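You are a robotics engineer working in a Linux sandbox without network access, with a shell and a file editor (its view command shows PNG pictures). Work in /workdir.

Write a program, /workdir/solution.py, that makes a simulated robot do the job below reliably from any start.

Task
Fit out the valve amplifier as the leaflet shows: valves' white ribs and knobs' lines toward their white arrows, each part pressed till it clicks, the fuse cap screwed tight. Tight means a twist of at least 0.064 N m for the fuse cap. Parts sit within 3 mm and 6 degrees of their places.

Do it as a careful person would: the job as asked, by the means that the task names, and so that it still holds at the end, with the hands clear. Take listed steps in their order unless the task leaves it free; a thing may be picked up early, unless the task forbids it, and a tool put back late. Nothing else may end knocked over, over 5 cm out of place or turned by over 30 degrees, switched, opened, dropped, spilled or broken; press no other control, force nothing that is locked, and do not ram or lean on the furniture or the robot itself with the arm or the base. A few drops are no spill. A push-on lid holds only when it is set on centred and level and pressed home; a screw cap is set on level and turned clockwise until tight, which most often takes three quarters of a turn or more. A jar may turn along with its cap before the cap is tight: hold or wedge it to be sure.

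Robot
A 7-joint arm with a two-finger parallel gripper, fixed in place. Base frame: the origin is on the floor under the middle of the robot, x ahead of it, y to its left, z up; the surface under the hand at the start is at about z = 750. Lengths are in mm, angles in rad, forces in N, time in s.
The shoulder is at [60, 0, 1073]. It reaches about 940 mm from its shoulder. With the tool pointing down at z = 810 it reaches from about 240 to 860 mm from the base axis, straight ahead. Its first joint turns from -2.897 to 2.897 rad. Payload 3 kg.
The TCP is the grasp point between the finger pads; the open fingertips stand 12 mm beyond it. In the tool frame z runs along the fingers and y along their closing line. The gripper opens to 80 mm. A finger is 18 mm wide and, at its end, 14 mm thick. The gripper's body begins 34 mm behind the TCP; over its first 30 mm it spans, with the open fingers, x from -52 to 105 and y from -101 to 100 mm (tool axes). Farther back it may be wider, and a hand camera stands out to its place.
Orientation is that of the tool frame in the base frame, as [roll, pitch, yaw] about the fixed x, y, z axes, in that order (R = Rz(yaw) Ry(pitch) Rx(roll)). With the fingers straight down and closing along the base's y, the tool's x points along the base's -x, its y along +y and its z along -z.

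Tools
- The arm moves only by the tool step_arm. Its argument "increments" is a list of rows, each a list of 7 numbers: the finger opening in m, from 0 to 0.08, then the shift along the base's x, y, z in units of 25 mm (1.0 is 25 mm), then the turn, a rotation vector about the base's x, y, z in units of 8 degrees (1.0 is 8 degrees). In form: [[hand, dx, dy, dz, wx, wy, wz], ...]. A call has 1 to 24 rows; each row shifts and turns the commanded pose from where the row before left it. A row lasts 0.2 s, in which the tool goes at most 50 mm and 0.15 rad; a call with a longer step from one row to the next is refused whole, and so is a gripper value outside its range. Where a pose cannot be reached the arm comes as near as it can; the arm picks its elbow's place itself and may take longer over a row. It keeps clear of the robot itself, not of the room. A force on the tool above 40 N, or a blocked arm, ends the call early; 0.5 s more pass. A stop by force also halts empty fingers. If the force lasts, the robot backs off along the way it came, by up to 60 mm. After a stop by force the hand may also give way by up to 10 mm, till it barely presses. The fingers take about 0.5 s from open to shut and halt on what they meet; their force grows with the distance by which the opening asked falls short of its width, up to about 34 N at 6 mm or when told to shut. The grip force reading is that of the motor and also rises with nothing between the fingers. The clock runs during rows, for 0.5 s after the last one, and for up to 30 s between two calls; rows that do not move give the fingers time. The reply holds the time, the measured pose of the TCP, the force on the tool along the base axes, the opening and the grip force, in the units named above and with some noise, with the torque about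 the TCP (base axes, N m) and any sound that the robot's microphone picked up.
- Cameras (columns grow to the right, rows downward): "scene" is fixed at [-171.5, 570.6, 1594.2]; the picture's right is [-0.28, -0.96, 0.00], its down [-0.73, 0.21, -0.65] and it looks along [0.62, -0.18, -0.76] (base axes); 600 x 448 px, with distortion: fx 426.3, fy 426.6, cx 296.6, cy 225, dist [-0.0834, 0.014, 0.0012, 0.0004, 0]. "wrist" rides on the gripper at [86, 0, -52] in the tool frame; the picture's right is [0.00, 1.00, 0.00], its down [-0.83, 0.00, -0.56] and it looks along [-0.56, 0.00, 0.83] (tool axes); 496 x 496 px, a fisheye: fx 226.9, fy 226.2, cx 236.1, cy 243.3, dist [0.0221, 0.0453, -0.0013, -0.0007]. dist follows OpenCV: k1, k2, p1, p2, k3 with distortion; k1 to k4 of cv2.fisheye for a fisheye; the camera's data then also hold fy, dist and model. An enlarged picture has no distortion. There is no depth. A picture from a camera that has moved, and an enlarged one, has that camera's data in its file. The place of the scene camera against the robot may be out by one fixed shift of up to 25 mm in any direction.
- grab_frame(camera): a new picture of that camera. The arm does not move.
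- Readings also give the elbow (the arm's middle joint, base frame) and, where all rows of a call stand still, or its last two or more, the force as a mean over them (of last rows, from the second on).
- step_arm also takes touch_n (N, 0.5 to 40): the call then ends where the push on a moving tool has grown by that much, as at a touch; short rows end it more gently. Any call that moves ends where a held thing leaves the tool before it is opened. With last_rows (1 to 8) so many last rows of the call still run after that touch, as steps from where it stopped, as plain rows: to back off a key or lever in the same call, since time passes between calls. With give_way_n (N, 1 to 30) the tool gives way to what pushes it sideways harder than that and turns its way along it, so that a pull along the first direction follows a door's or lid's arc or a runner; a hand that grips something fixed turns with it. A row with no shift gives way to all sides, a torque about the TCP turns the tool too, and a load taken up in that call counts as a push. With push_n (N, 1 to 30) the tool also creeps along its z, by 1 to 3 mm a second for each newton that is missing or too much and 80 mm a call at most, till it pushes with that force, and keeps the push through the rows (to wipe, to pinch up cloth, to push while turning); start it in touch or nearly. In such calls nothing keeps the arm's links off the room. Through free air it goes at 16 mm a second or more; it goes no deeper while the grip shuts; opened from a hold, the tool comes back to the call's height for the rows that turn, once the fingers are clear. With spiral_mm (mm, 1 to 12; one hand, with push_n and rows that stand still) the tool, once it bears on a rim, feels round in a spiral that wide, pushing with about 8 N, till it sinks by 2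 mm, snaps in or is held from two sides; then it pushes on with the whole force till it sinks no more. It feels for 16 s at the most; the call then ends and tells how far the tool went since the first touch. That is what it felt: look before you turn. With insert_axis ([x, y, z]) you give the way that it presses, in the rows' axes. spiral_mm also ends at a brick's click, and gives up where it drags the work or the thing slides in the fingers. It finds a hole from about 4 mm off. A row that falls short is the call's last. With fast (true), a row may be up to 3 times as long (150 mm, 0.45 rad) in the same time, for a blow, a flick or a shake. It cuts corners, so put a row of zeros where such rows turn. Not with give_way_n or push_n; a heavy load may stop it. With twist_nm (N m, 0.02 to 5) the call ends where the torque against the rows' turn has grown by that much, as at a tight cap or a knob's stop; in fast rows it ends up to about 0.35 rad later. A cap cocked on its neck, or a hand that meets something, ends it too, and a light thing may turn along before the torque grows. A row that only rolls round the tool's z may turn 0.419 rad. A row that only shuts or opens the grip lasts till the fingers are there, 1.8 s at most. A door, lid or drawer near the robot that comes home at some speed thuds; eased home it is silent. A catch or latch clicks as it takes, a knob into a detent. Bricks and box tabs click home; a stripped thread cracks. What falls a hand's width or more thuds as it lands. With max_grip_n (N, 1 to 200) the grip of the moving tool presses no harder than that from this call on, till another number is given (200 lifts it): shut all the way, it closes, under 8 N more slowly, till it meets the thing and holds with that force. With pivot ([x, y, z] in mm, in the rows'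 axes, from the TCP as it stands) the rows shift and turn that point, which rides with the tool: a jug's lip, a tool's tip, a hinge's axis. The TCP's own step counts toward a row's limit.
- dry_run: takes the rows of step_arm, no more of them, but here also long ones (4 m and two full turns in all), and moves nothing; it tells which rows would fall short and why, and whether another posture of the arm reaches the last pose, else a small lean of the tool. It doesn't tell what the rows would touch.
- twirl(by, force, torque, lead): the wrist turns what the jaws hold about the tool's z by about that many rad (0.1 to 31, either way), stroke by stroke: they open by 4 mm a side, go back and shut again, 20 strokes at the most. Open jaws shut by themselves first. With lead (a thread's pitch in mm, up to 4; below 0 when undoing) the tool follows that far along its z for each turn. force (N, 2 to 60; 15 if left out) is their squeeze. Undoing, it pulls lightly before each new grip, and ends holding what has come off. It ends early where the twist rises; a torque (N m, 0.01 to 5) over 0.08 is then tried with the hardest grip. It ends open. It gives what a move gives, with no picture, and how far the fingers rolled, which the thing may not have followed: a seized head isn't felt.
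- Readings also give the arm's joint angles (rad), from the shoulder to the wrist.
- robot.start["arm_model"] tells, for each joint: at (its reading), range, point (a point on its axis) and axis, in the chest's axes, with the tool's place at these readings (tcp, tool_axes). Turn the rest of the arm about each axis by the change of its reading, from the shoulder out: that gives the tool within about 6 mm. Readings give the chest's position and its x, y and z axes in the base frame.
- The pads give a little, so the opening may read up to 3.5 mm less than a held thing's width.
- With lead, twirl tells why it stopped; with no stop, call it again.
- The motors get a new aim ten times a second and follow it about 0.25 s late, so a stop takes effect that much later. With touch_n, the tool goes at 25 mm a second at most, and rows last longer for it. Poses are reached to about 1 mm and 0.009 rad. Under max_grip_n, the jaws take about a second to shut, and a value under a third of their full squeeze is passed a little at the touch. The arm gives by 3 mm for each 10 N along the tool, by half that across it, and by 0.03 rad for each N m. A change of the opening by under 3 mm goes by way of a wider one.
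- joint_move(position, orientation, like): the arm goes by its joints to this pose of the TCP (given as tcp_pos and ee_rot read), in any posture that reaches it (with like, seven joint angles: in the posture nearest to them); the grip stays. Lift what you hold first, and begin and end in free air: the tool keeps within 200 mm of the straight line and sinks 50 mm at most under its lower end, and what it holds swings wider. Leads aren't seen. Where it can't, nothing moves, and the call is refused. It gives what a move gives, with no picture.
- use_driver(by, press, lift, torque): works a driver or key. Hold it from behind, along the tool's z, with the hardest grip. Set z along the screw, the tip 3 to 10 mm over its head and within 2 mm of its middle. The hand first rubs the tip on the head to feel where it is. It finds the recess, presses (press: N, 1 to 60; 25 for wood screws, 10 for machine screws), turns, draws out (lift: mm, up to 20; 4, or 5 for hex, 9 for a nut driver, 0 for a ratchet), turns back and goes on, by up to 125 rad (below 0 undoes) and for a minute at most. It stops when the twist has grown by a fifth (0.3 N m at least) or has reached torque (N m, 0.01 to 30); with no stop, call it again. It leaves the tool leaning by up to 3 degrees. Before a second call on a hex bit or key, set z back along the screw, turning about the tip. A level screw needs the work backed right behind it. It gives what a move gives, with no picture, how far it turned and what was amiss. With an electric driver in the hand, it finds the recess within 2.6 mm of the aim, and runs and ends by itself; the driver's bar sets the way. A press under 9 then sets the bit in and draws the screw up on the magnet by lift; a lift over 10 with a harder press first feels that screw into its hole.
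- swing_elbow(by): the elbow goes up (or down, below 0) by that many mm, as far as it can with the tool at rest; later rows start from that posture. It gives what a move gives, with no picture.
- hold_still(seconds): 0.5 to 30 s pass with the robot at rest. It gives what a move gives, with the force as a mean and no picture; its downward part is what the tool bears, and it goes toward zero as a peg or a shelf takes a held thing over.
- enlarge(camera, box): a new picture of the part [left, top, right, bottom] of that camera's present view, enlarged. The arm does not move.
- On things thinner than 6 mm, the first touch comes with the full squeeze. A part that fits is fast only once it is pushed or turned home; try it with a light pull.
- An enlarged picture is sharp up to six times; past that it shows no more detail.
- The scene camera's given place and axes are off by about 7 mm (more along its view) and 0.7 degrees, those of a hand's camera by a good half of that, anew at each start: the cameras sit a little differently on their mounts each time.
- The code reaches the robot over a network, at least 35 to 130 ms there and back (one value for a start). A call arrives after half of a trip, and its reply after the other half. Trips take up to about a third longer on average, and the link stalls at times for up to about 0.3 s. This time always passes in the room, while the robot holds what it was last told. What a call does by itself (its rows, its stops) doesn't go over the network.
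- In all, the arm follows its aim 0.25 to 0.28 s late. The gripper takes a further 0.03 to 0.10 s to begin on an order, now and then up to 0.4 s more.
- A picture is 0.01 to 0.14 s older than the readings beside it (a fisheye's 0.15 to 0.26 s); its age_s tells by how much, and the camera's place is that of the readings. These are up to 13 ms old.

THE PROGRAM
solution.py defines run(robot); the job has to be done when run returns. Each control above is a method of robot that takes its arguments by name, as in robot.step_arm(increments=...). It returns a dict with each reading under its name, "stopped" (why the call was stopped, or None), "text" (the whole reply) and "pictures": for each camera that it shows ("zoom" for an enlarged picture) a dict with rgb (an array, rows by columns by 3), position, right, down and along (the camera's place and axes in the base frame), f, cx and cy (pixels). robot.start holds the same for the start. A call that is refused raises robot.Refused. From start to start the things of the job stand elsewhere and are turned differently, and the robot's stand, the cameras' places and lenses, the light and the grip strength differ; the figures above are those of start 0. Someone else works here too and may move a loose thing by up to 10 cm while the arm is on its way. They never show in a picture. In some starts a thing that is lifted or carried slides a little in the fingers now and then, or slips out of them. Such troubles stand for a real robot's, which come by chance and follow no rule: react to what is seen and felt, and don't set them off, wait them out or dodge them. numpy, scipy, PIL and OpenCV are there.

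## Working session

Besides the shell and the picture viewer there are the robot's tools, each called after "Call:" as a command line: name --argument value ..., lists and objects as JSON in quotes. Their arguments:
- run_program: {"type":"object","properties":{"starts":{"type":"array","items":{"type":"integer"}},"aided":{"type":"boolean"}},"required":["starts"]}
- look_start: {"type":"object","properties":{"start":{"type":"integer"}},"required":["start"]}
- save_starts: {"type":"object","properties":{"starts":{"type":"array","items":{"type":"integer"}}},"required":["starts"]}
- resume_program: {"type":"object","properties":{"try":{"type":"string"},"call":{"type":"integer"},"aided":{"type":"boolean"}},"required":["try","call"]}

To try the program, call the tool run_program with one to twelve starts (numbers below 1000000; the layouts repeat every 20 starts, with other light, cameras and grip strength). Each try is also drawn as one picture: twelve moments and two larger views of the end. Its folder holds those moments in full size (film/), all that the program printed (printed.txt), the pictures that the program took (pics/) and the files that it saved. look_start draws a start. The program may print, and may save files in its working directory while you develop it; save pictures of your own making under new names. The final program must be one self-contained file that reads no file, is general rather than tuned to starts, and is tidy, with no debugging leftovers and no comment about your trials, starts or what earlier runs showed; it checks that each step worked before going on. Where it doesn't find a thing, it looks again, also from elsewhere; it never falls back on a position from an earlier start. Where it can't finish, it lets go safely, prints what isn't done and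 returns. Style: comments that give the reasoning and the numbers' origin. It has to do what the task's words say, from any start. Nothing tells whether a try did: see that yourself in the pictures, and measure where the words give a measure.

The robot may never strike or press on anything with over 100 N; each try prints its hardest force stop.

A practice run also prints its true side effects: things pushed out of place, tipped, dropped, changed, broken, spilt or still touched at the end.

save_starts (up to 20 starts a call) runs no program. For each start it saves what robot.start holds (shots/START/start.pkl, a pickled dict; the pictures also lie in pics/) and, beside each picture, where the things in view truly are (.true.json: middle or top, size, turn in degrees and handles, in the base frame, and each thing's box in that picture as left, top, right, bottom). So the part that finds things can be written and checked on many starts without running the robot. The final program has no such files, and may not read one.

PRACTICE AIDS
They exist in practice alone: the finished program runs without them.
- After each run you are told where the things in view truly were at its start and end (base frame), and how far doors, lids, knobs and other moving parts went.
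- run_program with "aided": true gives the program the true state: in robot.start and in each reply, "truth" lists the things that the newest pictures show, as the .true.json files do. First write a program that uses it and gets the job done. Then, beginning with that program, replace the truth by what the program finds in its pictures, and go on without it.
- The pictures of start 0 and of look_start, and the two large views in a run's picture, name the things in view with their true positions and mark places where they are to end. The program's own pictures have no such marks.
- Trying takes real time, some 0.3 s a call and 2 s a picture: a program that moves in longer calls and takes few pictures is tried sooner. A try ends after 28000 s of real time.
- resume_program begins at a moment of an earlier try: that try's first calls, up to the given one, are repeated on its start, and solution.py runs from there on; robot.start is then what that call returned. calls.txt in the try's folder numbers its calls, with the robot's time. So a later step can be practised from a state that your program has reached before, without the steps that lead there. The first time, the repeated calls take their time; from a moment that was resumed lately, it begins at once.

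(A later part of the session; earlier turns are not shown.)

```bash
cd /workdir; cat src/d_chassis.py src/e_leaflet.py src/f_kinds.py
```

```text
# ---------------------------------------------------------------- the chassis

# Its frame lies on the table under its middle, u to the right and v to the back as seen from
# the front. The measures come from calibrated close pictures and from touching.
TABLE_Z = 750.0          # as given; the calibration checks it
DECK = 53.5
SOCKET_TOP = 69.5
SOCKETS = np.array([[u, -4.0, SOCKET_TOP] for u in (-128, -64, 0, 64, 128)])
PIN_HOLES = 8.73 * toward(22.5 + 45.0 * np.arange(8))     # eight dark dots in each white socket
HOLDER, PILOT = (-136.0, -61.0), (-88.0, -61.0)
SHAFTS = [(u, -61.0) for u in (-34.0, 20.0, 74.0, 128.0)]
CUPS = [(-34.0, 54.0), (34.0, 54.0)]
TRANSFORMERS = [((-154, 34), (-80, 80)), ((89, 34), (150, 80))]


def turned_match(image, seen, draw, yaws, scale):
    """Correlate a drawing, turned to each yaw, with a top view. Returns score, pixel, yaw.

    draw(points) gives the drawing's value and weight at points of its own frame.
    """
    reach = np.arange(-204.0, 204.1, scale)
    seen = seen.astype(np.float32)
    image = np.where(seen > 0, image - np.median(image[seen > 0]), 0).astype(np.float32)
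    best = (-1.0, None, None)
    for yaw in yaws:
        value, weight = (a.astype(np.float32) for a in draw(grid(reach, reach) @ spin(yaw)))

        def total(picture, kernel):
            return cv2.filter2D(picture, -1, kernel, borderType=cv2.BORDER_CONSTANT)

        count = np.maximum(total(seen, weight), 1.0)
        mean_i, mean_t = total(image, weight) / count, total(seen, weight * value) / count
        spread_i = np.maximum(total(image ** 2, weight) / count - mean_i ** 2, 0) + 0.01
        spread_t = np.maximum(total(seen, weight * value ** 2) / count - mean_t ** 2, 0) + 0.01
        score = (total(image, weight * value) / count - mean_i * mean_t) / np.sqrt(spread_i * spread_t)
        score *= np.sqrt(count / weight.sum())     # a half-hidden match counts for less
        pixel = np.unravel_index(score.argmax(), score.shape)
        if score[pixel] > best[0]:
            best = (float(score[pixel]), pixel, yaw)
    return best


def draw_deck(points):
    u, v = np.abs(points[..., 0]), np.abs(points[..., 1])
    return (u < 160) & (v < 85), (u < 180) & (v < 105)


def draw_fittings(points):
    def near(places, radius):
        return np.any([np.linalg.norm(points[..., :2] - p[:2], axis=-1) < radius for p in places], 0)
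    value = near(SOCKETS, 16) - 0.4 * near(np.array(CUPS), 19)
    return value, near(SOCKETS, 27) | near(np.array(CUPS), 30) | near(-np.array(CUPS), 30)


def spot_chassis(view):
    """Score and rough frame of the one large blue rectangle within the arm's reach."""
    points = grid(np.arange(-400.0, 1000, 6), np.arange(-1000.0, 1000, 6), TABLE_Z + DECK)
    seen = view.shows(points) & (np.linalg.norm(points - view.centre, axis=-1) < 1500)
    if seen.sum() < 1000:
        return 0.0, None
    # The deck is 0.3 to 0.45 bluer than the whitest things in view, grey metal about 0.1.
    light = lightness(view.rgb)
    blue = blueness(cv2.GaussianBlur(view.rgb, (0, 0), 1.0))
    blue -= np.median(blue[light > np.percentile(light, 97)])
    blue = view.sample(points, np.clip((blue - 0.15) / 0.2, 0, 1))
    score, pixel, yaw = turned_match(blue, seen, draw_deck, range(0, 180, 10), 6.0)
    origin = points[pixel] - DECK * UP
    return score, Frame(origin, yaw if toward(yaw + 90) @ origin > 0 else yaw - 180)


def find_sockets(view, rough):
    """Score and frame from the row of white sockets; the dark cups tell back from front."""
    span = np.arange(-260.0, 260, 2)
    points = rough.world(grid(span, span, SOCKET_TOP))
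    light = view.sample(points, cv2.GaussianBlur(lightness(view.rgb), (0, 0), 0.8))
    yaws = np.r_[np.arange(-20, 21, 2), np.arange(160, 201, 2)]
    score, pixel, yaw = turned_match(light, view.shows(points), draw_fittings, yaws, 2.0)
    return score, Frame(points[pixel] - SOCKET_TOP * UP, wrap(rough.yaw + yaw))


def pin_holes(view, chassis, sockets, search):
    """(point in the chassis frame, pixel) of the pin holes seen in these sockets."""
    scale, found = 0.25, []
    span = np.arange(-13.0, 13.01, scale)
    patch = grid(span, span)
    radius = np.linalg.norm(patch, axis=-1)
    dots = np.min(np.linalg.norm(patch[:, :, None] - PIN_HOLES, axis=-1), -1) < 1.6
    drawing = ndimage.gaussian_filter(np.where(radius < 4, 0.4, 1.0 - dots), 0.4 / scale).astype(np.float32)
    span = np.arange(-13.0 - search, 13.01 + search, scale)
    for socket in sockets:
        local = socket + grid(span, span)
        points = chassis.world(local)
        if not view.shows(chassis.world(socket)):
            continue
        grey = view.sample(points).mean(-1)
        match = cv2.matchTemplate(grey, drawing, cv2.TM_CCOEFF_NORMED, mask=(radius < 13).astype(np.float32))
        _, score, _, (column, row) = cv2.minMaxLoc(np.nan_to_num(match, posinf=0, neginf=0))
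        if score < 0.6:
            continue
        middle = local[row + len(drawing) // 2, column + len(drawing) // 2]
        for hole in PIN_HOLES:
            place = middle + hole
            for _ in range(3):   # the middle of the darkness within 2.9 mm, the gap to the next hole
                inside = np.linalg.norm(local - place, axis=-1) < 2.9
                white, black = np.percentile(grey[inside], 85), grey[inside].min()
                weight = np.maximum(0.75 * white + 0.25 * black - grey[inside], 0) + 1e-6
                place = weight @ local[inside] / weight.sum()
            if black < 0.75 * white and view.shows(chassis.world(place)):
                found.append((socket + hole, view.project(chassis.world(place))))
    return found


PLACE_ONLY, WITH_MOUNT, WITH_HEIGHT = 3, 9, 10    # how many of x, y, yaw, mount (six) and z are fitted


def fit_chassis(sightings, chassis, mount, free):
    """Fit the chassis frame, and the camera's mount if that is free, to pin holes.

    sightings holds (view, pin holes). Returns frame, mount and the typical miss in mm.
    """
    sightings = [(view, *map(np.array, zip(*holes))) for view, holes in sightings if holes]
    start = np.r_[chassis.origin[:2], chassis.yaw, mount, chassis.origin[2]]

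    def unpack(values):
        full = np.r_[values, start[free:]]
        return Frame(full[[0, 1, 9]], full[2]), full[3:9]

    def misses(values):
        frame, mounted = unpack(values)
        out = []
        for view, local, pixels in sightings:
            view.remount(mounted)
            points = frame.world(local)
            mm_per_pixel = (points - view.centre) @ view.axes[2] / view.picture["f"]
            out.append((view.project(points) - pixels) * mm_per_pixel[:, None])
        return np.concatenate(out).ravel()

    values = least_squares(misses, start[:free], loss="soft_l1", f_scale=0.15, x_scale="jac").x
    return *unpack(values), float(np.median(np.abs(misses(values))))


# ---------------------------------------------------------------- the leaflet

# An A3 sheet on a stand, measured in pictures: it leans back by 30 degrees. It is by far the
# tallest thing near the work, so the hand has to know where it stands. Its frame lies on the
# table under the middle of its lower edge.
SHEET_HALF_WIDTH, SHEET_LOW, SHEET_HIGH, SHEET_LEAN = 211.0, 4.0, 308.0, np.radians(30.0)


def on_sheet(across, up):
    across, up = np.broadcast_arrays(across, up)
    return np.stack([across, up * np.sin(SHEET_LEAN), up * np.cos(SHEET_LEAN)], -1).reshape(-1, 3)


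def sheet_border(inset):
    across, up = np.linspace(-190, 190, 16), np.linspace(25, 285, 14)
    side = SHEET_HALF_WIDTH - inset
    return np.vstack([on_sheet(across, SHEET_LOW + inset), on_sheet(across, SHEET_HIGH - inset),
                      on_sheet(side, up), on_sheet(-side, up)])


def climb(score, start, steps, halvings):
    """Hill climbing on a shrinking grid; score rates rows of candidates."""
    best, steps = np.array(start, float), np.array(steps, float)
    moves = np.array(list(product((0, -1, 1), repeat=len(best))))
    for _ in range(40):
        values = score(best + moves * steps)
        pick = values.argmax()
        best = best + moves[pick] * steps
        if pick == 0:
            steps, halvings = steps / 2, halvings - 1
        if halvings < 0:
            break
    return best, float(values[pick])


def find_leaflet(views, chassis, near=None):
    """Score (0 to 1) and frame of the sheet, by its white margin against the darker room."""
    # Wood has little blue, so paper stands out most in that channel.
    maps = [np.log(cv2.GaussianBlur(view.rgb[..., 2], (0, 0), 0.8) + 8) for view in views]

    def score(places, inset):
        turn = np.radians(places[:, 2:3])

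        def place(local):
            x, y, z = local.T
            return np.stack([places[:, :1] + x * np.cos(turn) - y * np.sin(turn),
                             places[:, 1:2] + x * np.sin(turn) + y * np.cos(turn),
                             chassis.origin[2] + z + 0 * turn], -1)

        inner, outer = place(sheet_border(inset)), place(sheet_border(-inset))
        total = 0.0
        for view, blue in zip(views, maps):
            paper = np.clip(view.sample(inner, blue) - np.percentile(blue, 95) + 1.0, 0, 0.5) / 0.5
            step = np.clip(view.sample(inner, blue) - view.sample(outer, blue), -0.3, 0.9) / 0.9
            total = total + (paper * step * view.shows(outer)).mean(1)
        return total / len(views)

    if near is None:
        spots = chassis.world(grid(np.arange(-700, 701, 20), np.arange(-220, 241, 20))).reshape(-1, 3)
        places = np.array([[x, y, chassis.yaw + turn] for x, y, _ in spots for turn in range(-32, 33, 8)])
        places = places[np.argsort(-score(places, 16.0))[:5]]
    else:
        places = [[*near.origin[:2], near.yaw]]
    fits = []
    for place in places:
        for inset in (12.0, 6.0, 3.0):
            place, value = climb(lambda rows: score(rows, inset), place, [inset, inset, inset / 4], 2)
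        fits.append((value, Frame(np.r_[place[:2], chassis.origin[2]], place[2])))
    return max(fits, key=lambda fit: fit[0])


# ---------------------------------------------------------------- the parts

@dataclass(frozen=True, eq=False)
class Kind:
    """A kind of part. All are round; heights count from the foot (a valve's spigot tip).

    Shapes and colours were measured in close pictures, seats by touch.
    """
    name: str
    outline: tuple      # (height, radius) from the foot up: the room that it takes
    rims: tuple         # the same for the circles that show as edges
    patch: tuple        # the same for the two ends of a band of even colour
    colour: tuple       # that colour, see tint
    grips: tuple        # heights for the TCP, the firmest first; the pads reach 12 lower
    width: float        # what the opening reads when it is held
    stands: float       # its foot over the table, on the board or in the tray
    sits: float         # its foot over the table once it is home
    entry: float        # how far above home it first meets its seat
    mark: float = None  # where its rib or line has to point, in the chassis frame
    sinks: float = -1.0  # up to this height its seat hides it
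    squeeze: float = 25.0
    sure: float = 0.26  # the least rating that counts as seen, see match

    @property
    def levels(self):
        """Where its foot may be: a thin foot needs its hole, a wide one can stand on the table too."""
        return (self.stands, 0.0) if self.outline[0][1] > 5 else (self.stands,)

    @property
    def height(self):
        return self.outline[-1][0]

    @property
    def radius(self):
        return max(radius for _, radius in self.outline)


def valve(name, glass, getter, colour, grips, sure=0.26):
    """Valves share a base; they differ in its colour, the glass and the silver getter on top."""
    # Their arrows are in front of the sockets.
    return Kind(name, ((0, 4), (13.9, 4), (14, 15), (32, 15), (32.1, 13), *glass), ((15.2, 14.8), (32, 14.5), *getter),
                ((17, 14.8), (30, 14.8)), colour, grips, width=26.0, stands=6.0, sits=55.7, entry=14.0, mark=-90.0,
                sure=sure)


FUSE = Kind("fuse", ((0, 3.2), (32, 3.2)), ((0.3, 3.1), (5, 3.0), (25.8, 3.1), (31.4, 3.1)),
            ((15, 3), (23, 3)), (-0.3, 0.02, -0.03),
            (35.5,), width=5.9, stands=6.0, sits=54.0, entry=23.0, sinks=24.0, squeeze=15.0)
JEWEL = Kind("lamp jewel", ((0, 10.4), (10, 10.4), (10.9, 8.8), (16.5, 7.8), (20, 3.5)),
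             ((-0.3, 10.4), (10.9, 8.8), (16.5, 7.8), (20, 3.5)), ((15, 8), (19, 4.5)), (-1.55, 1.37, -0.1),
             (14.5, 16.5), width=18.7, stands=6.0, sits=58.4, entry=14.0)
CAP = Kind("fuse cap", ((0, 11.5), (20.8, 11.5), (22, 4)), ((-0.4, 11.4), (20.8, 11.35)),
           ((3, 11.4), (19, 11.4)), (-1.55, 0.14, -0.18),
           (18.0, 21.0), width=22.2, stands=6.0, sits=72.7, entry=13.5, sure=0.42)
KNOB = Kind("pointer knob", ((0, 13), (3, 13), (3.5, 10.6), (19.3, 9.8)), ((1.5, 13), (3.5, 10.6), (19.15, 9.1)),
            ((19.2, 3), (19.2, 7.5)), (0.0, 0.01, -0.05),
            (18.0, 21.0, 24.0), width=19.6, stands=6.0, sits=57.7, entry=12.0, mark=90.0)   # arrows behind
CAPACITOR = Kind("capacitor", ((0, 17), (56.7, 17)), ((0.8, 16.9), (55.15, 17.1), (56.65, 13.55)),
                 ((44, 17), (56.6, 15)), (-0.3, 0.25, -1.45),
                 (46.0, 52.0, 56.0), width=33.5, stands=20.0, sits=54.4, entry=11.0, sinks=12.0)
SHIELD = Kind("valve shield", ((0, 19.8), (77.7, 19.8)), ((-0.5, 19.8), (75.45, 19.8), (77.55, 17.75), (77.6, 8)),
              ((77.6, 10), (77.6, 16)), (-0.65, 0.07, 0.06),
              (66.0, 73.0, 77.0), width=39.5, stands=20.0, sits=54.3, entry=71.0)
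PREAMP = valve("preamp valve", ((61, 13), (69, 6)), ((60.5, 12.8), (66.2, 11.7)),
               (-1.48, 0.14, -0.19), (56.0, 62.0, 65.0))
OUTPUT = valve("output valve", ((82, 13.5), (90, 6)), ((81.2, 13.3), (87, 12.2)),
               (-1.12, 0.36, -0.42), (76.0, 83.0))
RECTIFIER = valve("rectifier valve", ((69, 19), (83, 13.5), (94, 13.5), (102, 6)), ((93.6, 13.4), (98.6, 11.9)),
                  (-1.35, 0.76, -0.24), (95.5,), sure=0.17)   # its bulge blurs edges, but no other base is red
VALVES = (PREAMP, OUTPUT, RECTIFIER)
TALL = 40.0    # valves, shields and capacitors are higher than this, the other parts lower
FUSE_STAND = ((0, 8.9), (11.6, 8.9))    # the black block that the fuse is stuck in

# The leaflet's steps 2 to 8 (step 1 is the bare chassis): what goes where.
STEPS = [(FUSE, HOLDER), (JEWEL, PILOT), (CAP, HOLDER),
         *[(KNOB, shaft) for shaft in SHAFTS],
         *[(CAPACITOR, cup) for cup in CUPS],
         *[(PREAMP, socket) for socket in SOCKETS[3:]],
         *[(SHIELD, socket) for socket in SOCKETS[3:]],
         (RECTIFIER, SOCKETS[0]), *[(OUTPUT, socket) for socket in SOCKETS[1:3]]]


@dataclass(eq=False)
class Part:
    """A part and its place, in the base frame or, while it is held, in tool axes."""
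    kind: Kind
    foot: np.ndarray
    turn: np.ndarray = field(default_factory=lambda: np.eye(3))   # columns: mark, sideways, axis
    sunk: float = -1.0    # up to this height it is hidden in a stand or a seat

    @property
    def middle(self):
        return self.at(self.kind.height / 2 * UP)

    @property
    def top(self):
        return self.at(self.kind.height * UP)

    def overlaps(self, other):
        return np.linalg.norm((self.foot - other.foot)[:2]) < self.kind.radius + other.kind.radius - 3

    def at(self, local):
        return np.asarray(local, float) @ self.turn.T + self.foot

    def moved(self, shift=np.zeros(3), rotation=np.zeros(3)):
        """Shifted, and turned about its middle by a rotation vector."""
        turn = Rotation.from_rotvec(rotation, degrees=True).as_matrix()
        return Part(self.kind, self.middle + shift + turn @ (self.foot - self.middle), turn @ self.turn, self.sunk)

    def box(self, margin):
        reach = self.kind.radius + margin
        return self.at(corners([(-reach, -reach, 0), (reach, reach, self.kind.height)]))

    def in_tool(self, pose):
        return Part(self.kind, (self.foot - pose[:3]) @ axes(pose), axes(pose).T @ self.turn)

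    def in_room(self, pose):
        return Part(self.kind, axes(pose) @ self.foot + pose[:3], axes(pose) @ self.turn)

    def pose_to_put(self, foot, turn):
        """The tool pose that brings this held part to that place."""
        tool = turn @ self.turn.T
        return pose_from(foot - tool @ self.foot, tool)
```

```bash
cd /workdir; cat src/g_plan.py src/h_sight.py
```

```text
# ---------------------------------------------------------------- keeping clear

def round_points(outline):
    """Points about 5 mm apart on the side and the top of an upright round thing."""
    heights, radii = np.transpose(outline)
    rings = [(z, np.interp(z, heights, radii)) for z in np.arange(heights[0], heights[-1], 8.0)]
    rings += [*outline, *[(heights[-1], r) for r in np.arange(1.0, radii[-1], 6.0)]]
    return np.vstack([r * toward(np.linspace(0, 360, int(1.3 * r) + 3, endpoint=False)) + z * UP for z, r in rings])


def block_points(low, high, bottom, top):
    """Points on the top and the sides of a level box."""
    xs, ys = (np.linspace(a, b, int((b - a) / 7) + 2) for a, b in zip(low, high))
    lid = grid(xs, ys)
    rim = np.vstack([lid[0], lid[-1], lid[:, 0], lid[:, -1]])
    return np.vstack([lid.reshape(-1, 3) + top * UP, *[rim + z * UP for z in np.arange(top - 12, bottom, -12)]])


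def chassis_points():
    posts = [(HOLDER, ((DECK, 11.5), (67, 11.5), (67.1, 7), (77, 7))),
             (PILOT, ((DECK, 10.6), (57, 10.6), (57.1, 5), (72, 5))),
             *[(shaft, ((DECK, 7), (58, 7), (58.1, 3.2), (70, 3.2))) for shaft in SHAFTS],
             *[(socket, ((DECK, 17), (SOCKET_TOP, 16))) for socket in SOCKETS],
             *[(cup, ((DECK, 21), (65, 21))) for cup in CUPS]]
    return np.vstack([block_points((-160, -85), (160, 85), 0, DECK),
                      *[block_points(low, high, DECK, 111.0) for low, high in TRANSFORMERS],
                      *[round_points(outline) + [*place[:2], 0] for place, outline in posts]])


def leaflet_points():
    across, up = np.linspace(-SHEET_HALF_WIDTH, SHEET_HALF_WIDTH, 43), np.linspace(SHEET_LOW, SHEET_HIGH, 39)
    # Its prop runs from the top edge down to the table some 45 mm farther back.
    prop = on_sheet(across, SHEET_HIGH)[:, None] + np.linspace(0, 1, 20)[:, None] * [0, 45, -265]
    return np.vstack([on_sheet(*np.meshgrid(across, up)), prop[[0, -1]].reshape(-1, 3)])


def clearance(poses, points, opening, held=None):
    """The least gap (up to 30) between the points and the hand, with its part, at these poses.

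    The fingers are placed more exactly than the far ends of the hand, so their gap counts double.
    """
    low, high = np.moveaxis(hand_boxes(opening), 1, 0)
    weight = np.where(np.arange(len(low)) < 4, 1.0, 2.0)
    least = 30.0
    for pose, tool in zip(poses, axes(np.array(poses))):
        local = (points - pose[:3]) @ tool
        local = local[(np.abs(local[:, :2]) < 140).all(1) & (local[:, 2] < 140)]
        close = local[local[:, 2] < 30, None]
        gaps = np.linalg.norm(np.maximum(np.maximum(low - close, close - high), 0), axis=-1) * weight
        least = gaps.min(initial=least)
        if held:
            x, y, z = ((local - held.foot) @ held.turn).T
            gaps = np.hypot(np.maximum(np.hypot(x, y) - held.kind.radius, 0), z - np.clip(z, 0, held.kind.height))
            least = gaps.min(initial=least)
    return float(least)


ROOMY, TIGHT = 9.0, 3.0   # gaps: ample, and the least that the errors of sight and arm allow
SPARE = 11.0              # the open fingers stand this much wider than the part


def rating(pose, points, opening):
    """The cost of working straight down onto this pose: 0 where it is roomy, inf where it can't be."""
    if not (in_reach(pose) and in_reach(shifted(pose, 110 * UP))):
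        return np.inf
    gap = clearance([shifted(pose, rise * UP) for rise in (0, 15, 40)], points, opening)
    return np.inf if gap < TIGHT else 6.0 * max(ROOMY - gap, 0)


def best_placing(held, foot, yaw, points, heading):
    """Cost and pose for putting the held part upright at foot: turned to yaw or, with yaw None,
    so that the hand heads as nearly along heading as there is room."""
    points = points[np.linalg.norm((points - foot)[:, :2], axis=1) > 9]   # not the seat itself
    if yaw is None:
        plain = heading - held.pose_to_put(foot, np.eye(3))[3]
        options = [(0.05 * abs(turn), plain + turn) for turn in sorted(range(-100, 101, 10), key=abs)]
    else:
        options = [(0.0, yaw)]
    best = (np.inf, None)
    for cost, angle in options:
        if cost < best[0]:
            pose = held.pose_to_put(foot, spin(angle))
            best = min(best, (cost + rating(pose, points, held.kind.width + SPARE), pose), key=lambda b: b[0])
    return best


def best_grasp(part, points, heading, onward, balked):
    """Cost and pose of the best grasp from above of an upright part.

    heading is the preferred one, and balked lists those at which the hand has met something;
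    onward(held) is the cost of putting the part down so held.
    A tilt leaves the pads upright and gains reach. A roll tips the part, so it comes last.
    """
    options = [(0.08 * abs(turn) + 0.3 * abs(tilt) + 4.0 * rank + (25 + 2.0 * abs(roll) if roll else 0),
                turn, tilt, roll, height)
               for turn in range(-120, 121, 6) for tilt in (0, 8, 16, 24, -8) for roll in (0, -5, 5, -10, 10, -15, 15)
               for rank, height in enumerate(part.kind.grips)]
    best = (np.inf, None)
    for cost, turn, tilt, roll, height in sorted(options):
        if cost >= best[0]:
            break
        pose = pose_at(part.at(height * UP), heading + turn, tilt, roll)
        cost += rating(pose, points, part.kind.width + SPARE)
        cost += 40 * sum(abs(wrap(pose[3] - other)) < 15 for other in balked)    # more than a tight fit costs
        if cost < best[0]:
            cost += onward(part.in_tool(pose_at(pose[:3], heading + turn, tilt)))
            best = min(best, (cost, pose), key=lambda b: b[0])
    return best


def route(start, goal, floor, points, opening, held, front):
    """Corners of a way that goes up, across and down, at floor or as much higher as leaves 14 mm of room.

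    Where the leaflet is in the way it bends toward front.
    """
    def level(pose, height):
        return np.r_[pose[:2], height, pose[3:]]

    lowest = max(start[2], goal[2], floor)
    options = [(rise + 0.5 * bend, rise, bend) for rise in np.arange(0, 1140 - lowest, 10) for bend in (0, 70, 140)]
    for _, rise, bend in sorted(options) or [(0, 0, 0)]:
        first, last = level(start, lowest + rise), level(goal, lowest + rise)
        way = [first, shifted((first + last) / 2, bend * front), last] if bend else [first, last]
        poses = [first] + [pose for a, b in zip(way, way[1:]) for pose in between(a, b, 15.0, 8.0)]
        if all(clearance(poses[k::4], points, opening, held) >= 14 for k in range(min(4, len(poses)))):
            return way + [goal]
    raise Trouble("there is no clear way for the hand")


# ---------------------------------------------------------------- seeing parts

LEVEL = np.eye(6)[:2]    # the freedoms of a standing part: shifts along x and y


def in_sight(part, view, points):
    """Which of these points (in the part's frame) neither the part itself nor the hand hides."""
    rims = np.array(part.kind.rims, float)
    rays = (view.centre - part.foot) @ part.turn - points
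    rises = np.geomspace(0.3, np.ptp(rims[:, 0]), 24)[:, None]
    x, y, z = np.moveaxis(points[:, None] + rises * (rays / rays[:, 2:])[:, None], -1, 0)
    return ~(np.hypot(x, y) < np.interp(z, *rims.T, 0, 0) - 0.15).any(1) & view.shows(part.at(points))


def contour(part, view):
    """Points (in the part's frame) and tangents of those of its rims and side lines that show."""
    eye = (view.centre - part.foot) @ part.turn
    rims = np.array(part.kind.rims, float)
    angles = bearing(eye) + np.arange(0, 360, 10.0)
    points = [radius * toward(angles) + height * UP for height, radius in rims]
    tangents = [toward(angles + 90)] * len(rims)
    for (low, wide), (high, narrow) in zip(rims, rims[1:]):
        # Rays graze a cone at this angle to either side of the direction toward the eye.
        cosine = (wide + (eye[2] - low) * (narrow - wide) / (high - low)) / (np.hypot(*eye[:2]) + 1e-9)
        if high - low > 2.5 and abs(cosine) < 0.8:
            shares = np.linspace(0.1, 0.9, int(np.clip(12 * (high - low) / (wide + narrow), 4, 16)))[:, None]
            for side in toward(bearing(eye) + np.degrees(np.arccos(cosine)) * np.array([-1, 1])):
                start, end = wide * side + low * UP, narrow * side + high * UP
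                points.append(start + shares * (end - start))
                tangents.append(np.tile(unit(end - start), (len(shares), 1)))
    points, tangents = np.vstack(points), np.vstack(tangents)
    seen = in_sight(part, view, points) & (points[:, 2] >= part.sunk)
    return points[seen], tangents[seen]


def fit_part(view, part, freedoms=LEVEL, reach=4):
    """Move the part's model until its contour lies on the picture's edges. Returns score and part.

    Each freedom is a row of shift and rotation vector; up to reach times each is searched.
    The score is 0.35 to 0.7 for a true match and near 0 for clutter.
    """
    value, scale = 0.0, view.scale(part.middle)
    for blur in (0.7, 0.35, 0.15):
        points, tangents = contour(part, view)
        if len(points) < 30:
            return 0.0, part
        pixels = view.project(part.at(points))
        across = -doubled(*unit(view.project(part.at(points + 0.1 * tangents)) - pixels).T)
        slopes = np.array([view.project(part.moved(*np.split(row, 2)).at(points)) - pixels for row in freedoms])
        edges = view.edges(blur / scale)

        def score(rows):
            return (read_at(edges, pixels + np.tensordot(rows, slopes, 1)) * across).sum(-1).mean(-1)

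        starts = np.array(list(product(np.linspace(-reach, reach, 3 * reach + 1), repeat=len(freedoms))))
        best, value = climb(score, starts[score(starts).argmax()], [blur / 2] * len(freedoms), 2)
        part, reach = part.moved(*np.split(best @ freedoms, 2)), 0
    return value, part


def tint(rgb, white):
    """Lightness, redness and blueness as logarithms against white, which cancels the light."""
    red, green, blue = np.log((rgb + 10) / (white + 10))
    return np.array([green, red - green, blue - green])


def colour_miss(view, part, white):
    """How far the part's colour is off, in units of what shade and reflections can change."""
    kind = part.kind
    angles = bearing((view.centre - part.foot) @ part.turn) + np.linspace(-50, 50, 9)
    points = np.vstack([radius * toward(angles) + height * UP for height, radius in np.linspace(*kind.patch, 4)])
    points = points[in_sight(part, view, points)]
    if len(points) < 12:
        return np.inf
    seen = tint(np.median(view.sample(part.at(points)), 0), white)
    # Cameras differ most in how they render strong colours.
    leeway = np.array([0.5, 0.12, 0.15]) + np.abs(kind.colour[1:]).max() * np.array([0, 0.2, 0.2])
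    return np.abs((seen - kind.colour) / leeway).max()


def match(view, part, white, reach=2):
    """Fit a standing part, and rate it by both its edges and its colour."""
    score, part = fit_part(view, part, reach=reach)
    miss = colour_miss(view, part, white)
    return (score - 0.1 * miss if miss < 1.6 else 0.0), part


def rim_peaks(view, rims, spot, half):
    """Likely places around spot for the foot of a thing with these rims, from circles in top views."""
    pitch = 0.8
    span = np.arange(-half, half, pitch)
    ring = grid(*[np.arange(-26, 27) * pitch] * 2)
    total = 0.0
    for height, radius in rims:
        edges = edge_map(view.sample(spot + grid(span, span, height)), 1.0)
        weight = np.exp(-(np.linalg.norm(ring, axis=-1) - radius) ** 2)
        kernel = doubled(*np.moveaxis(unit(ring), -1, 0)[:2]) * (weight / weight.sum())[..., None]
        total = total + sum(cv2.filter2D(edges[..., k], -1, kernel[..., k]) for k in (0, 1)) / len(rims)
    rows, columns = np.nonzero((total == ndimage.maximum_filter(total, 11)) & (total > 0.1))
    return (spot + grid(span, span)[rows, columns])[np.argsort(-total[rows, columns])[:25]]


def off_sight_line(view, point, others):
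    """How far the others lie from the line of sight to point."""
    return np.linalg.norm(np.cross(others - view.centre, unit(point - view.centre)), axis=-1)


def ring_tint(view, middle, white):
    """The tint of a level ring of radius 6.5, which fits on the fuse's stand and on a valve's top."""
    return tint(np.percentile(view.sample(middle + 6.5 * toward(np.arange(0, 360, 15))), 60, axis=0), white)


def likely_feet(view, kind, spot, half, white):
    """Places within half of spot where a part of this kind may stand."""
    if kind is FUSE:
        # Its black stand is easier to see, and glints don't mimic it. In red that measures -1.0
        # to -1.6 against white, other round things -0.85 or more.
        return [foot for foot in rim_peaks(view, FUSE_STAND, spot, half)
                if ring_tint(view, foot + FUSE_STAND[-1][0] * UP, white)[:2].sum() < -0.95]
    # From above only its dark top (-0.7 or less) tells a valve from a capacitor.
    return [foot for foot in rim_peaks(view, kind.rims, spot, half)
            if kind not in VALVES or ring_tint(view, foot + (kind.height - 2) * UP, white)[0] < -0.55]


def find_parts(view, kinds, spot, half, white, fixed):
    """The upright parts of these kinds within half of a spot on the table, the surest first.

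    fixed holds points of the chassis and the leaflet, whose fittings and drawings look like parts.
    """
    rated = []
    for kind in kinds:
        for level in kind.levels:
            # A part just outside the window would fall inside it if taken to stand lower.
            for foot in likely_feet(view, kind, spot + level * UP, half if level else half - 20, white):
                part = Part(kind, foot, sunk=FUSE_STAND[-1][0] if kind is FUSE else -1.0)
                if colour_miss(view, part, white) < 3 and off_sight_line(view, part.top, fixed).min() > 8:
                    rate, part = match(view, part, white, reach=0 if kind is FUSE else 2)
                    rated.append((rate - (0 if level else 0.06), part))
    parts = []
    # Tall parts come first: a valve's dark top passes for the cap.
    for rate, part in sorted(rated, key=lambda found: (found[1].kind.height < TALL, -found[0])):
        # Two readings of one thing share its place or the line of sight to its top.
        twice = any(part.overlaps(other) or off_sight_line(view, part.top, other.top) < other.kind.radius
                    for other in parts)
        if rate > part.kind.sure and not twice and view.shows(np.array([part.foot, part.top])).all():
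            parts.append(part)
    return parts


def read_rib(view, part):
    """The angle of a valve's white rib from the model's mark, or None if it doesn't show."""
    # Farther round than 80 degrees the white socket shows beside the base.
    angles = bearing((view.centre - part.foot) @ part.turn) + np.arange(-80.0, 80.1, 0.5)
    # The rib is a bar 3 mm (11 degrees) wide; its outline is centred on its own middle, at radius 15.8.
    points = 15.8 * toward(angles) + np.arange(23.0, 31.0)[:, None, None] * UP
    blue = np.log(np.median(view.sample(part.at(points))[..., 2], 0) + 10)
    bar = ndimage.uniform_filter1d(blue, 12)
    lead = np.minimum(bar[28:-28] - bar[:-56], bar[28:-28] - bar[56:])    # against 14 degrees to each side
    peak = lead.argmax() + 28
    if lead.max() < 0.35:
        return None
    near = slice(peak - 24, peak + 25)
    weight = np.clip((blue[near] - blue[peak]) / lead.max() + 0.7, 0, 0.4)
    return wrap(weight @ angles[near] / weight.sum())


KNOB_TOP = 19.4


def line_slant(view, part):
    """The angle, up to some 20 degrees, of a knob's black line from the model's mark, or None."""
    along, across = np.arange(-6.0, 10.0, 0.25), np.arange(-6.0, 6.01, 0.1)
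    light = lightness(view.sample(part.at(grid(along, across, KNOB_TOP))))
    # The line is 2 mm wide and has the same cream on both sides, unlike a shadow or the knob's edge.
    bar = ndimage.uniform_filter1d(light, 8, axis=0)
    left, right = bar[:-44] - bar[22:-22], bar[44:] - bar[22:-22]
    lead = np.minimum(left, right) - np.abs(left - right)
    cuts = np.nonzero(lead.max(0) > 0.2)[0]
    if len(cuts) < 12:    # 3 mm of its 9
        return None
    middles = []
    for cut in cuts:
        row = lead[:, cut].argmax() + 22
        near = slice(row - 20, row + 21)
        weight = np.clip((bar[row, cut] - light[near, cut]) / lead[:, cut].max() + 0.75, 0, 0.5)
        middles.append(weight @ across[near] / weight.sum())
    return np.degrees(np.arctan(theilslopes(middles, along[cuts])[0]))


def read_line(view, part):
    """The same wherever the line points: it starts from the darkest spoke of the knob's top."""
    spokes = np.linspace(3, 7, 9)[:, None, None] * toward(np.arange(0.0, 360, 5)) + KNOB_TOP * UP
    light = lightness(view.sample(part.at(spokes))).mean(0)
    angle = 5.0 * np.argmax(np.minimum(np.roll(light, 8), np.roll(light, -8)) - light)
    for _ in range(2):
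        slant = line_slant(view, part.moved(rotation=angle * part.turn[:, 2]))
        if slant is None:
            return None
        angle += slant
    return wrap(angle)


def with_mark(view, part):
    """The part turned so that its mark lies where the picture has it, or None."""
    angle = 0.0 if part.kind.mark is None else (read_line if part.kind is KNOB else read_rib)(view, part)
    return None if angle is None else part.moved(rotation=angle * part.turn[:, 2])


def as_held(view, part, tool):
    """The part in the fingers as the view has it; tool holds the tool's axes.

    One view can hardly tell a slide toward the camera from one upward, so the simplest account
    wins: no slide, then one along a single axis, then one with a tilt.
    """
    x, y, z, tilt = *np.hstack([tool.T, np.zeros((3, 3))]), np.r_[0, 0, 0, 2 * tool[:, 1]]
    fits = [(max(fit_part(view, part, np.array([x, y]), 1)[0], 0.2), part)]
    for freedoms, reach, doubt in (([z, y / 12], 12, 0.04), ([x, y / 8], 8, 0.08), ([x, z, tilt], 6, 0.16)):
        score, slid = fit_part(view, part, np.array(freedoms), reach)
        if np.linalg.norm(slid.foot - part.foot) > 2.5:    # less is within the errors of sight
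            fits.append((score - doubt, slid))
    part = max(fits, key=lambda fit: fit[0])[1]
    return part.moved(rotation=turn_in_hand(view, part) * part.turn[:, 2])


def turn_in_hand(view, part):
    """The best guess of how far the held part's mark lies from the model's."""
    angle, trust = None, 0.0
    if part.kind is KNOB:       # its flutes turn it by a few degrees as the fingers shut
        angle, trust = line_slant(view, fit_part(view, part, reach=3)[1]), 1.0
    if part.kind in VALVES:     # this reading and the one before the grasp are each good to 1.2 degrees
        base = Part(replace(part.kind, rims=part.kind.rims[:2]), part.foot, part.turn)    # the fingers hide the glass
        angle, trust = read_rib(view, fit_part(view, base, reach=2)[1]), 0.5
    return trust * angle if angle is not None and abs(angle) < 10 else 0.0


def as_seated(view, part):
    """The part as it stands on or up to 15 mm over its seat, with its mark read, or None."""
    sideways = unit(np.cross(part.middle - view.centre, UP))
    score, seen = fit_part(view, part.moved(5 * UP), np.array([[*UP, 0, 0, 0], [*sideways / 5, 0, 0, 0]]), 10)
    # A bare seat can score 0.3 and a part hardly under 0.35; a mark that shows is proof of its own.
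    return with_mark(view, seen) if score > (0.33 if part.kind.mark is None else 0.22) else None
```

```bash
cd /workdir; cat src/i_bench.py
```

```text
# ---------------------------------------------------------------- knowing the bench

# Where to look for parts, as (u, v, height) in the chassis frame, turn and slant of the view.
# The first looks go to the two sides of the chassis, where there is room to lay parts out.
# The rest go all round.
FIRST_LOOKS = [((-290, -110, 10), 0, 18), ((310, -35, 60), 0, 25)]
MORE_LOOKS = [(spot, turn, slant) for turn, slant in ((0, 20), (40, 30), (-40, 30))
              for spot in ((-290, -110, 10), (310, -35, 60), (0, -200, 10), (-290, 90, 10), (290, -220, 10))]
TALLEST = RECTIFIER.stands + RECTIFIER.height


class Bench:
    """What is known about the things on the table, and the looks that find it out."""

    def __init__(self, robot):
        self.arm = Arm(robot)
        self.chassis = self.leaflet = None
        self.white = None     # how the white sockets look in this light
        self.loose = []       # parts seen on the table
        self.fitted = []      # parts on the chassis, in its frame
        self.stands = []      # points of the fuse's stand, once the fuse is out of it
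        self.held = None      # the part in the fingers, in tool axes

    @property
    def heading(self):
        """The heading at which the camera is in front of the chassis and looks at it."""
        return self.chassis.yaw + 90

    @property
    def wanted(self):
        """The kinds of the parts that are still to be fitted."""
        return [kind for kind, _ in STEPS[len(self.fitted):]]

    def fixtures(self):
        """Points of all that stays where it is."""
        own = [chassis_points(), *[part.at(round_points(part.kind.outline)) for part in self.fitted]]
        return np.vstack([self.chassis.world(np.vstack(own)), self.leaflet.world(leaflet_points())])

    def obstacles(self, without=None):
        rest = [part for part in self.loose if not (without and part.overlaps(without))]
        return np.vstack([self.fixtures(), *self.stands, *[part.at(round_points(part.kind.outline)) for part in rest]])

    # ---- moving about

    def check_hold(self):
        if self.held and self.arm.opening < 0.7 * self.held.kind.width:
            name, self.held = self.held.kind.name, None
            raise Trouble(f"the {name} has left the fingers")

    def go(self, *goals, **how):
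        """A move that should meet nothing."""
        why = self.arm.move(*goals, **how)
        self.check_hold()
        if why:
            raise Trouble(f"a move was {why}")

    def travel(self, goal):
        """Go to goal above everything known, and above any part that may have been overlooked."""
        arm = self.arm
        hanging = max(12.0, self.held.foot[2] if self.held else 0.0)
        floor = self.chassis.origin[2] + TALLEST + 12 + hanging
        self.go(*route(arm.aim, goal, floor, self.obstacles(), max(arm.jaws, arm.opening), self.held,
                       -toward(self.heading)), rest=1)
        arm.settle()
        self.check_hold()

    def soar(self, goal):
        """Go to goal while nothing is known yet, no lower than the leaflet's top allows."""
        start = self.arm.aim
        height = max(start[2], goal[2], TABLE_Z + 330)
        self.go(np.r_[start[:2], height, start[3:]], np.r_[goal[:2], height, goal[3:]], goal, rest=2)

    def look_from(self, point, distance, turn, slant, tilt=0.0):
        """Bring the camera there (see looking_at); False if the hand has no reach or room for it."""
        for lean in (tilt, tilt + 12):     # leaning gains reach; the line of sight stays the same
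            pose = looking_at(point, distance, self.heading + turn, lean, slant + lean - tilt)
            if in_reach(pose) and clearance([pose], self.obstacles(), self.arm.jaws) > 20:
                self.travel(pose)
                return True
        return False

    # ---- getting one's bearings

    def outlooks(self):
        """Pairs of pictures in which to search for the chassis: those of the start, then from all round."""
        arm, start = self.arm, self.arm.robot.start
        yield View(start["pictures"]["wrist"], start), View(start["pictures"]["scene"])
        for angle in (0, 50, 100, -50, -100):
            self.soar(pose_at(380 * toward(angle) + (TABLE_Z + 400) * UP, angle))
            yield arm.picture(), arm.picture("scene")

    def find_bearings(self):
        """Find the chassis and the leaflet, and calibrate the hand camera."""
        for views in self.outlooks():
            _, rough = max((spot_chassis(view) for view in views), key=lambda found: found[0])
            over = None if rough is None else pose_at(rough.world([0, -60, 330]), rough.yaw + 90)
            if over is None or not in_reach(over):
                continue
            for pose in (over, shifted(over, 50 * UP - 70 * toward(over[3]))):
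                self.soar(pose)
                overview = self.arm.picture()
                sockets, self.chassis = find_sockets(overview, rough)
                sheet, self.leaflet = find_leaflet([overview], self.chassis)
                # True matches score about 0.7 and 0.5.
                if sockets > 0.5 and sheet > 0.3 and self.calibrate():
                    overview.remount(self.arm.mount)
                    _, self.leaflet = find_leaflet([overview], self.chassis, self.leaflet)
                    return
        raise Trouble("the amplifier and its leaflet are not to be seen")

    def calibrate(self):
        """Fit the chassis and the camera's mount to the pin holes, seen from five sides.

        The mount is off by some 4 mm and 0.4 degrees, and the parts need about 1 mm.
        """
        arm, sightings = self.arm, []
        row = SOCKETS[[0, -1]] + [[-25, 0, 0], [25, 0, 0]]
        for distance, turn, slant, tilt in ((280, 0, 25, 0), (220, 75, 30, 0), (210, 10, 34, 15),
                                            (230, -10, 20, -15), (220, -75, 30, 0)):
            if self.look_from(self.chassis.world(SOCKETS[2]), distance, turn, slant, tilt):
                view = arm.zoom(self.chassis.world(row))
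                holes = pin_holes(view, self.chassis, SOCKETS, 12)
                if len(holes) >= 16:
                    sightings.append((view, holes))
                    self.chassis, _, _ = fit_chassis(sightings[:1], self.chassis, arm.mount, PLACE_ONLY)
        if len(sightings) < 4:
            return False
        chassis, mount, miss = fit_chassis(sightings, self.chassis, arm.mount, WITH_HEIGHT)
        # The views tell the table's height only to 3 mm, so the given one stands unless it is plainly off.
        if abs(chassis.origin[2] - self.chassis.origin[2]) < 5:
            chassis, mount, miss = fit_chassis(sightings, self.chassis, arm.mount, WITH_MOUNT)
        if miss > 0.3:    # a sound fit misses by less than 0.1
            return False
        self.chassis, arm.mount = chassis, mount
        tops = chassis.world((SOCKETS[:, None] + 12.5 * toward(np.arange(0, 360, 10))).reshape(-1, 3))
        self.white = np.median(np.vstack([view.sample(tops[view.shows(tops)]) for view, _ in sightings]), 0)
        return True

    def follow_chassis(self, place):
        """Check by the empty sockets near a place that the chassis has stayed put, and follow it if not."""
        near = SOCKETS[np.argsort(np.linalg.norm(SOCKETS[:, :2] - place[:2], axis=1))[:3]]
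        view = self.arm.zoom(self.chassis.world(np.vstack([near + [20, 20, 0], near - [20, 20, 0]])))
        holes = pin_holes(view, self.chassis, SOCKETS, 12)
        if len(holes) >= 16:     # two sockets, for the turn
            seen, _, miss = fit_chassis([(view, holes)], self.chassis, self.arm.mount, PLACE_ONLY)
            spot = [*place[:2], SOCKET_TOP]
            # One view is good to 2.5 mm, the calibration to less than 1.
            if miss < 0.3 and np.linalg.norm(seen.world(spot) - self.chassis.world(spot)) > 3.0:
                self.chassis = seen

    # ---- finding parts

    def note_parts(self, spot, half):
        """Take a picture of the table within half of spot and note the parts in it. Returns both.

        A note that isn't confirmed stays: its part may just be hidden, and the hand must spare it.
        """
        view = self.arm.zoom(spot + corners([(-0.75 * half, -0.75 * half, 0), (0.75 * half, 0.75 * half, 0)]))
        kinds = []
        for kind in dict.fromkeys(self.wanted):
            gaps = [np.linalg.norm((part.foot - spot)[:2]) for part in self.loose if part.kind is kind]
            # A kind that is all accounted for elsewhere could only give false hits here.
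            if len(gaps) < self.wanted.count(kind) or min(gaps) < half + 100:
                kinds.append(kind)
        seen = find_parts(view, kinds, np.r_[spot[:2], self.chassis.origin[2]], half, self.white, self.fixtures())
        for index, part in enumerate(seen):
            # Until its mark has been read, take a part to stand as it will on the chassis.
            part = part.moved(rotation=(self.chassis.yaw + (part.kind.mark or 0.0)) * UP)
            seen[index] = with_mark(view, part) or part
            self.loose = [old for old in self.loose if not (old.kind is part.kind and old.overlaps(part))]
            self.loose.append(seen[index])
        return seen

    def survey(self, looks, until=None):
        """Take these looks, or as many as it takes to see a part of the kind until."""
        for spot, turn, slant in looks:
            if any(part.kind is until for part in self.loose):
                return
            if self.look_from(self.chassis.world(spot), 300, turn, slant):
                self.note_parts(self.chassis.world(spot), 150)

    def take_stock(self):
        """Note the loose parts. The tall ones hide one another, and the hand would meet one that
        was overlooked, so they are seen from two more sides, and from others while any is missing."""
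        self.survey(FIRST_LOOKS)
        for number, (turn, slant) in enumerate(((45, 15), (-40, 15), (60, 28), (-60, 28), (90, 15))):
            tall = [part for part in self.loose if part.kind.height > TALL]
            missing = Counter(kind for kind in self.wanted if kind.height > TALL) - Counter(p.kind for p in tall)
            if not tall or (number > 1 and not missing):
                return
            spot = np.mean([part.middle for part in tall], 0) + 20 * toward(self.heading)   # they hide what is behind
            if self.look_from(spot, 260, turn, slant):
                self.note_parts(spot, 150)

    def confirm(self, part, turn):
        """Look at a noted part from nearer by. Returns it as seen now, or None if it is gone."""
        # Ribs and colours show from the side; the thin fuse's place shows best from above.
        slants = (12, 30) if part.kind is FUSE else (30, 12)
        for side, slant in (*product([turn], slants), (turn + 40, 25), (turn - 40, 25)):
            if self.look_from(part.middle, 220, side, slant):
                seen = [new for new in self.note_parts(part.middle, 110) if new.kind is part.kind]
                again = next((new for new in seen if new.overlaps(part)), None)
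                if again or len(seen) >= self.wanted.count(part.kind):    # or all of its kind are elsewhere
                    break
        else:
            again = None
        if part in self.loose:
            self.loose.remove(part)
        return again
```

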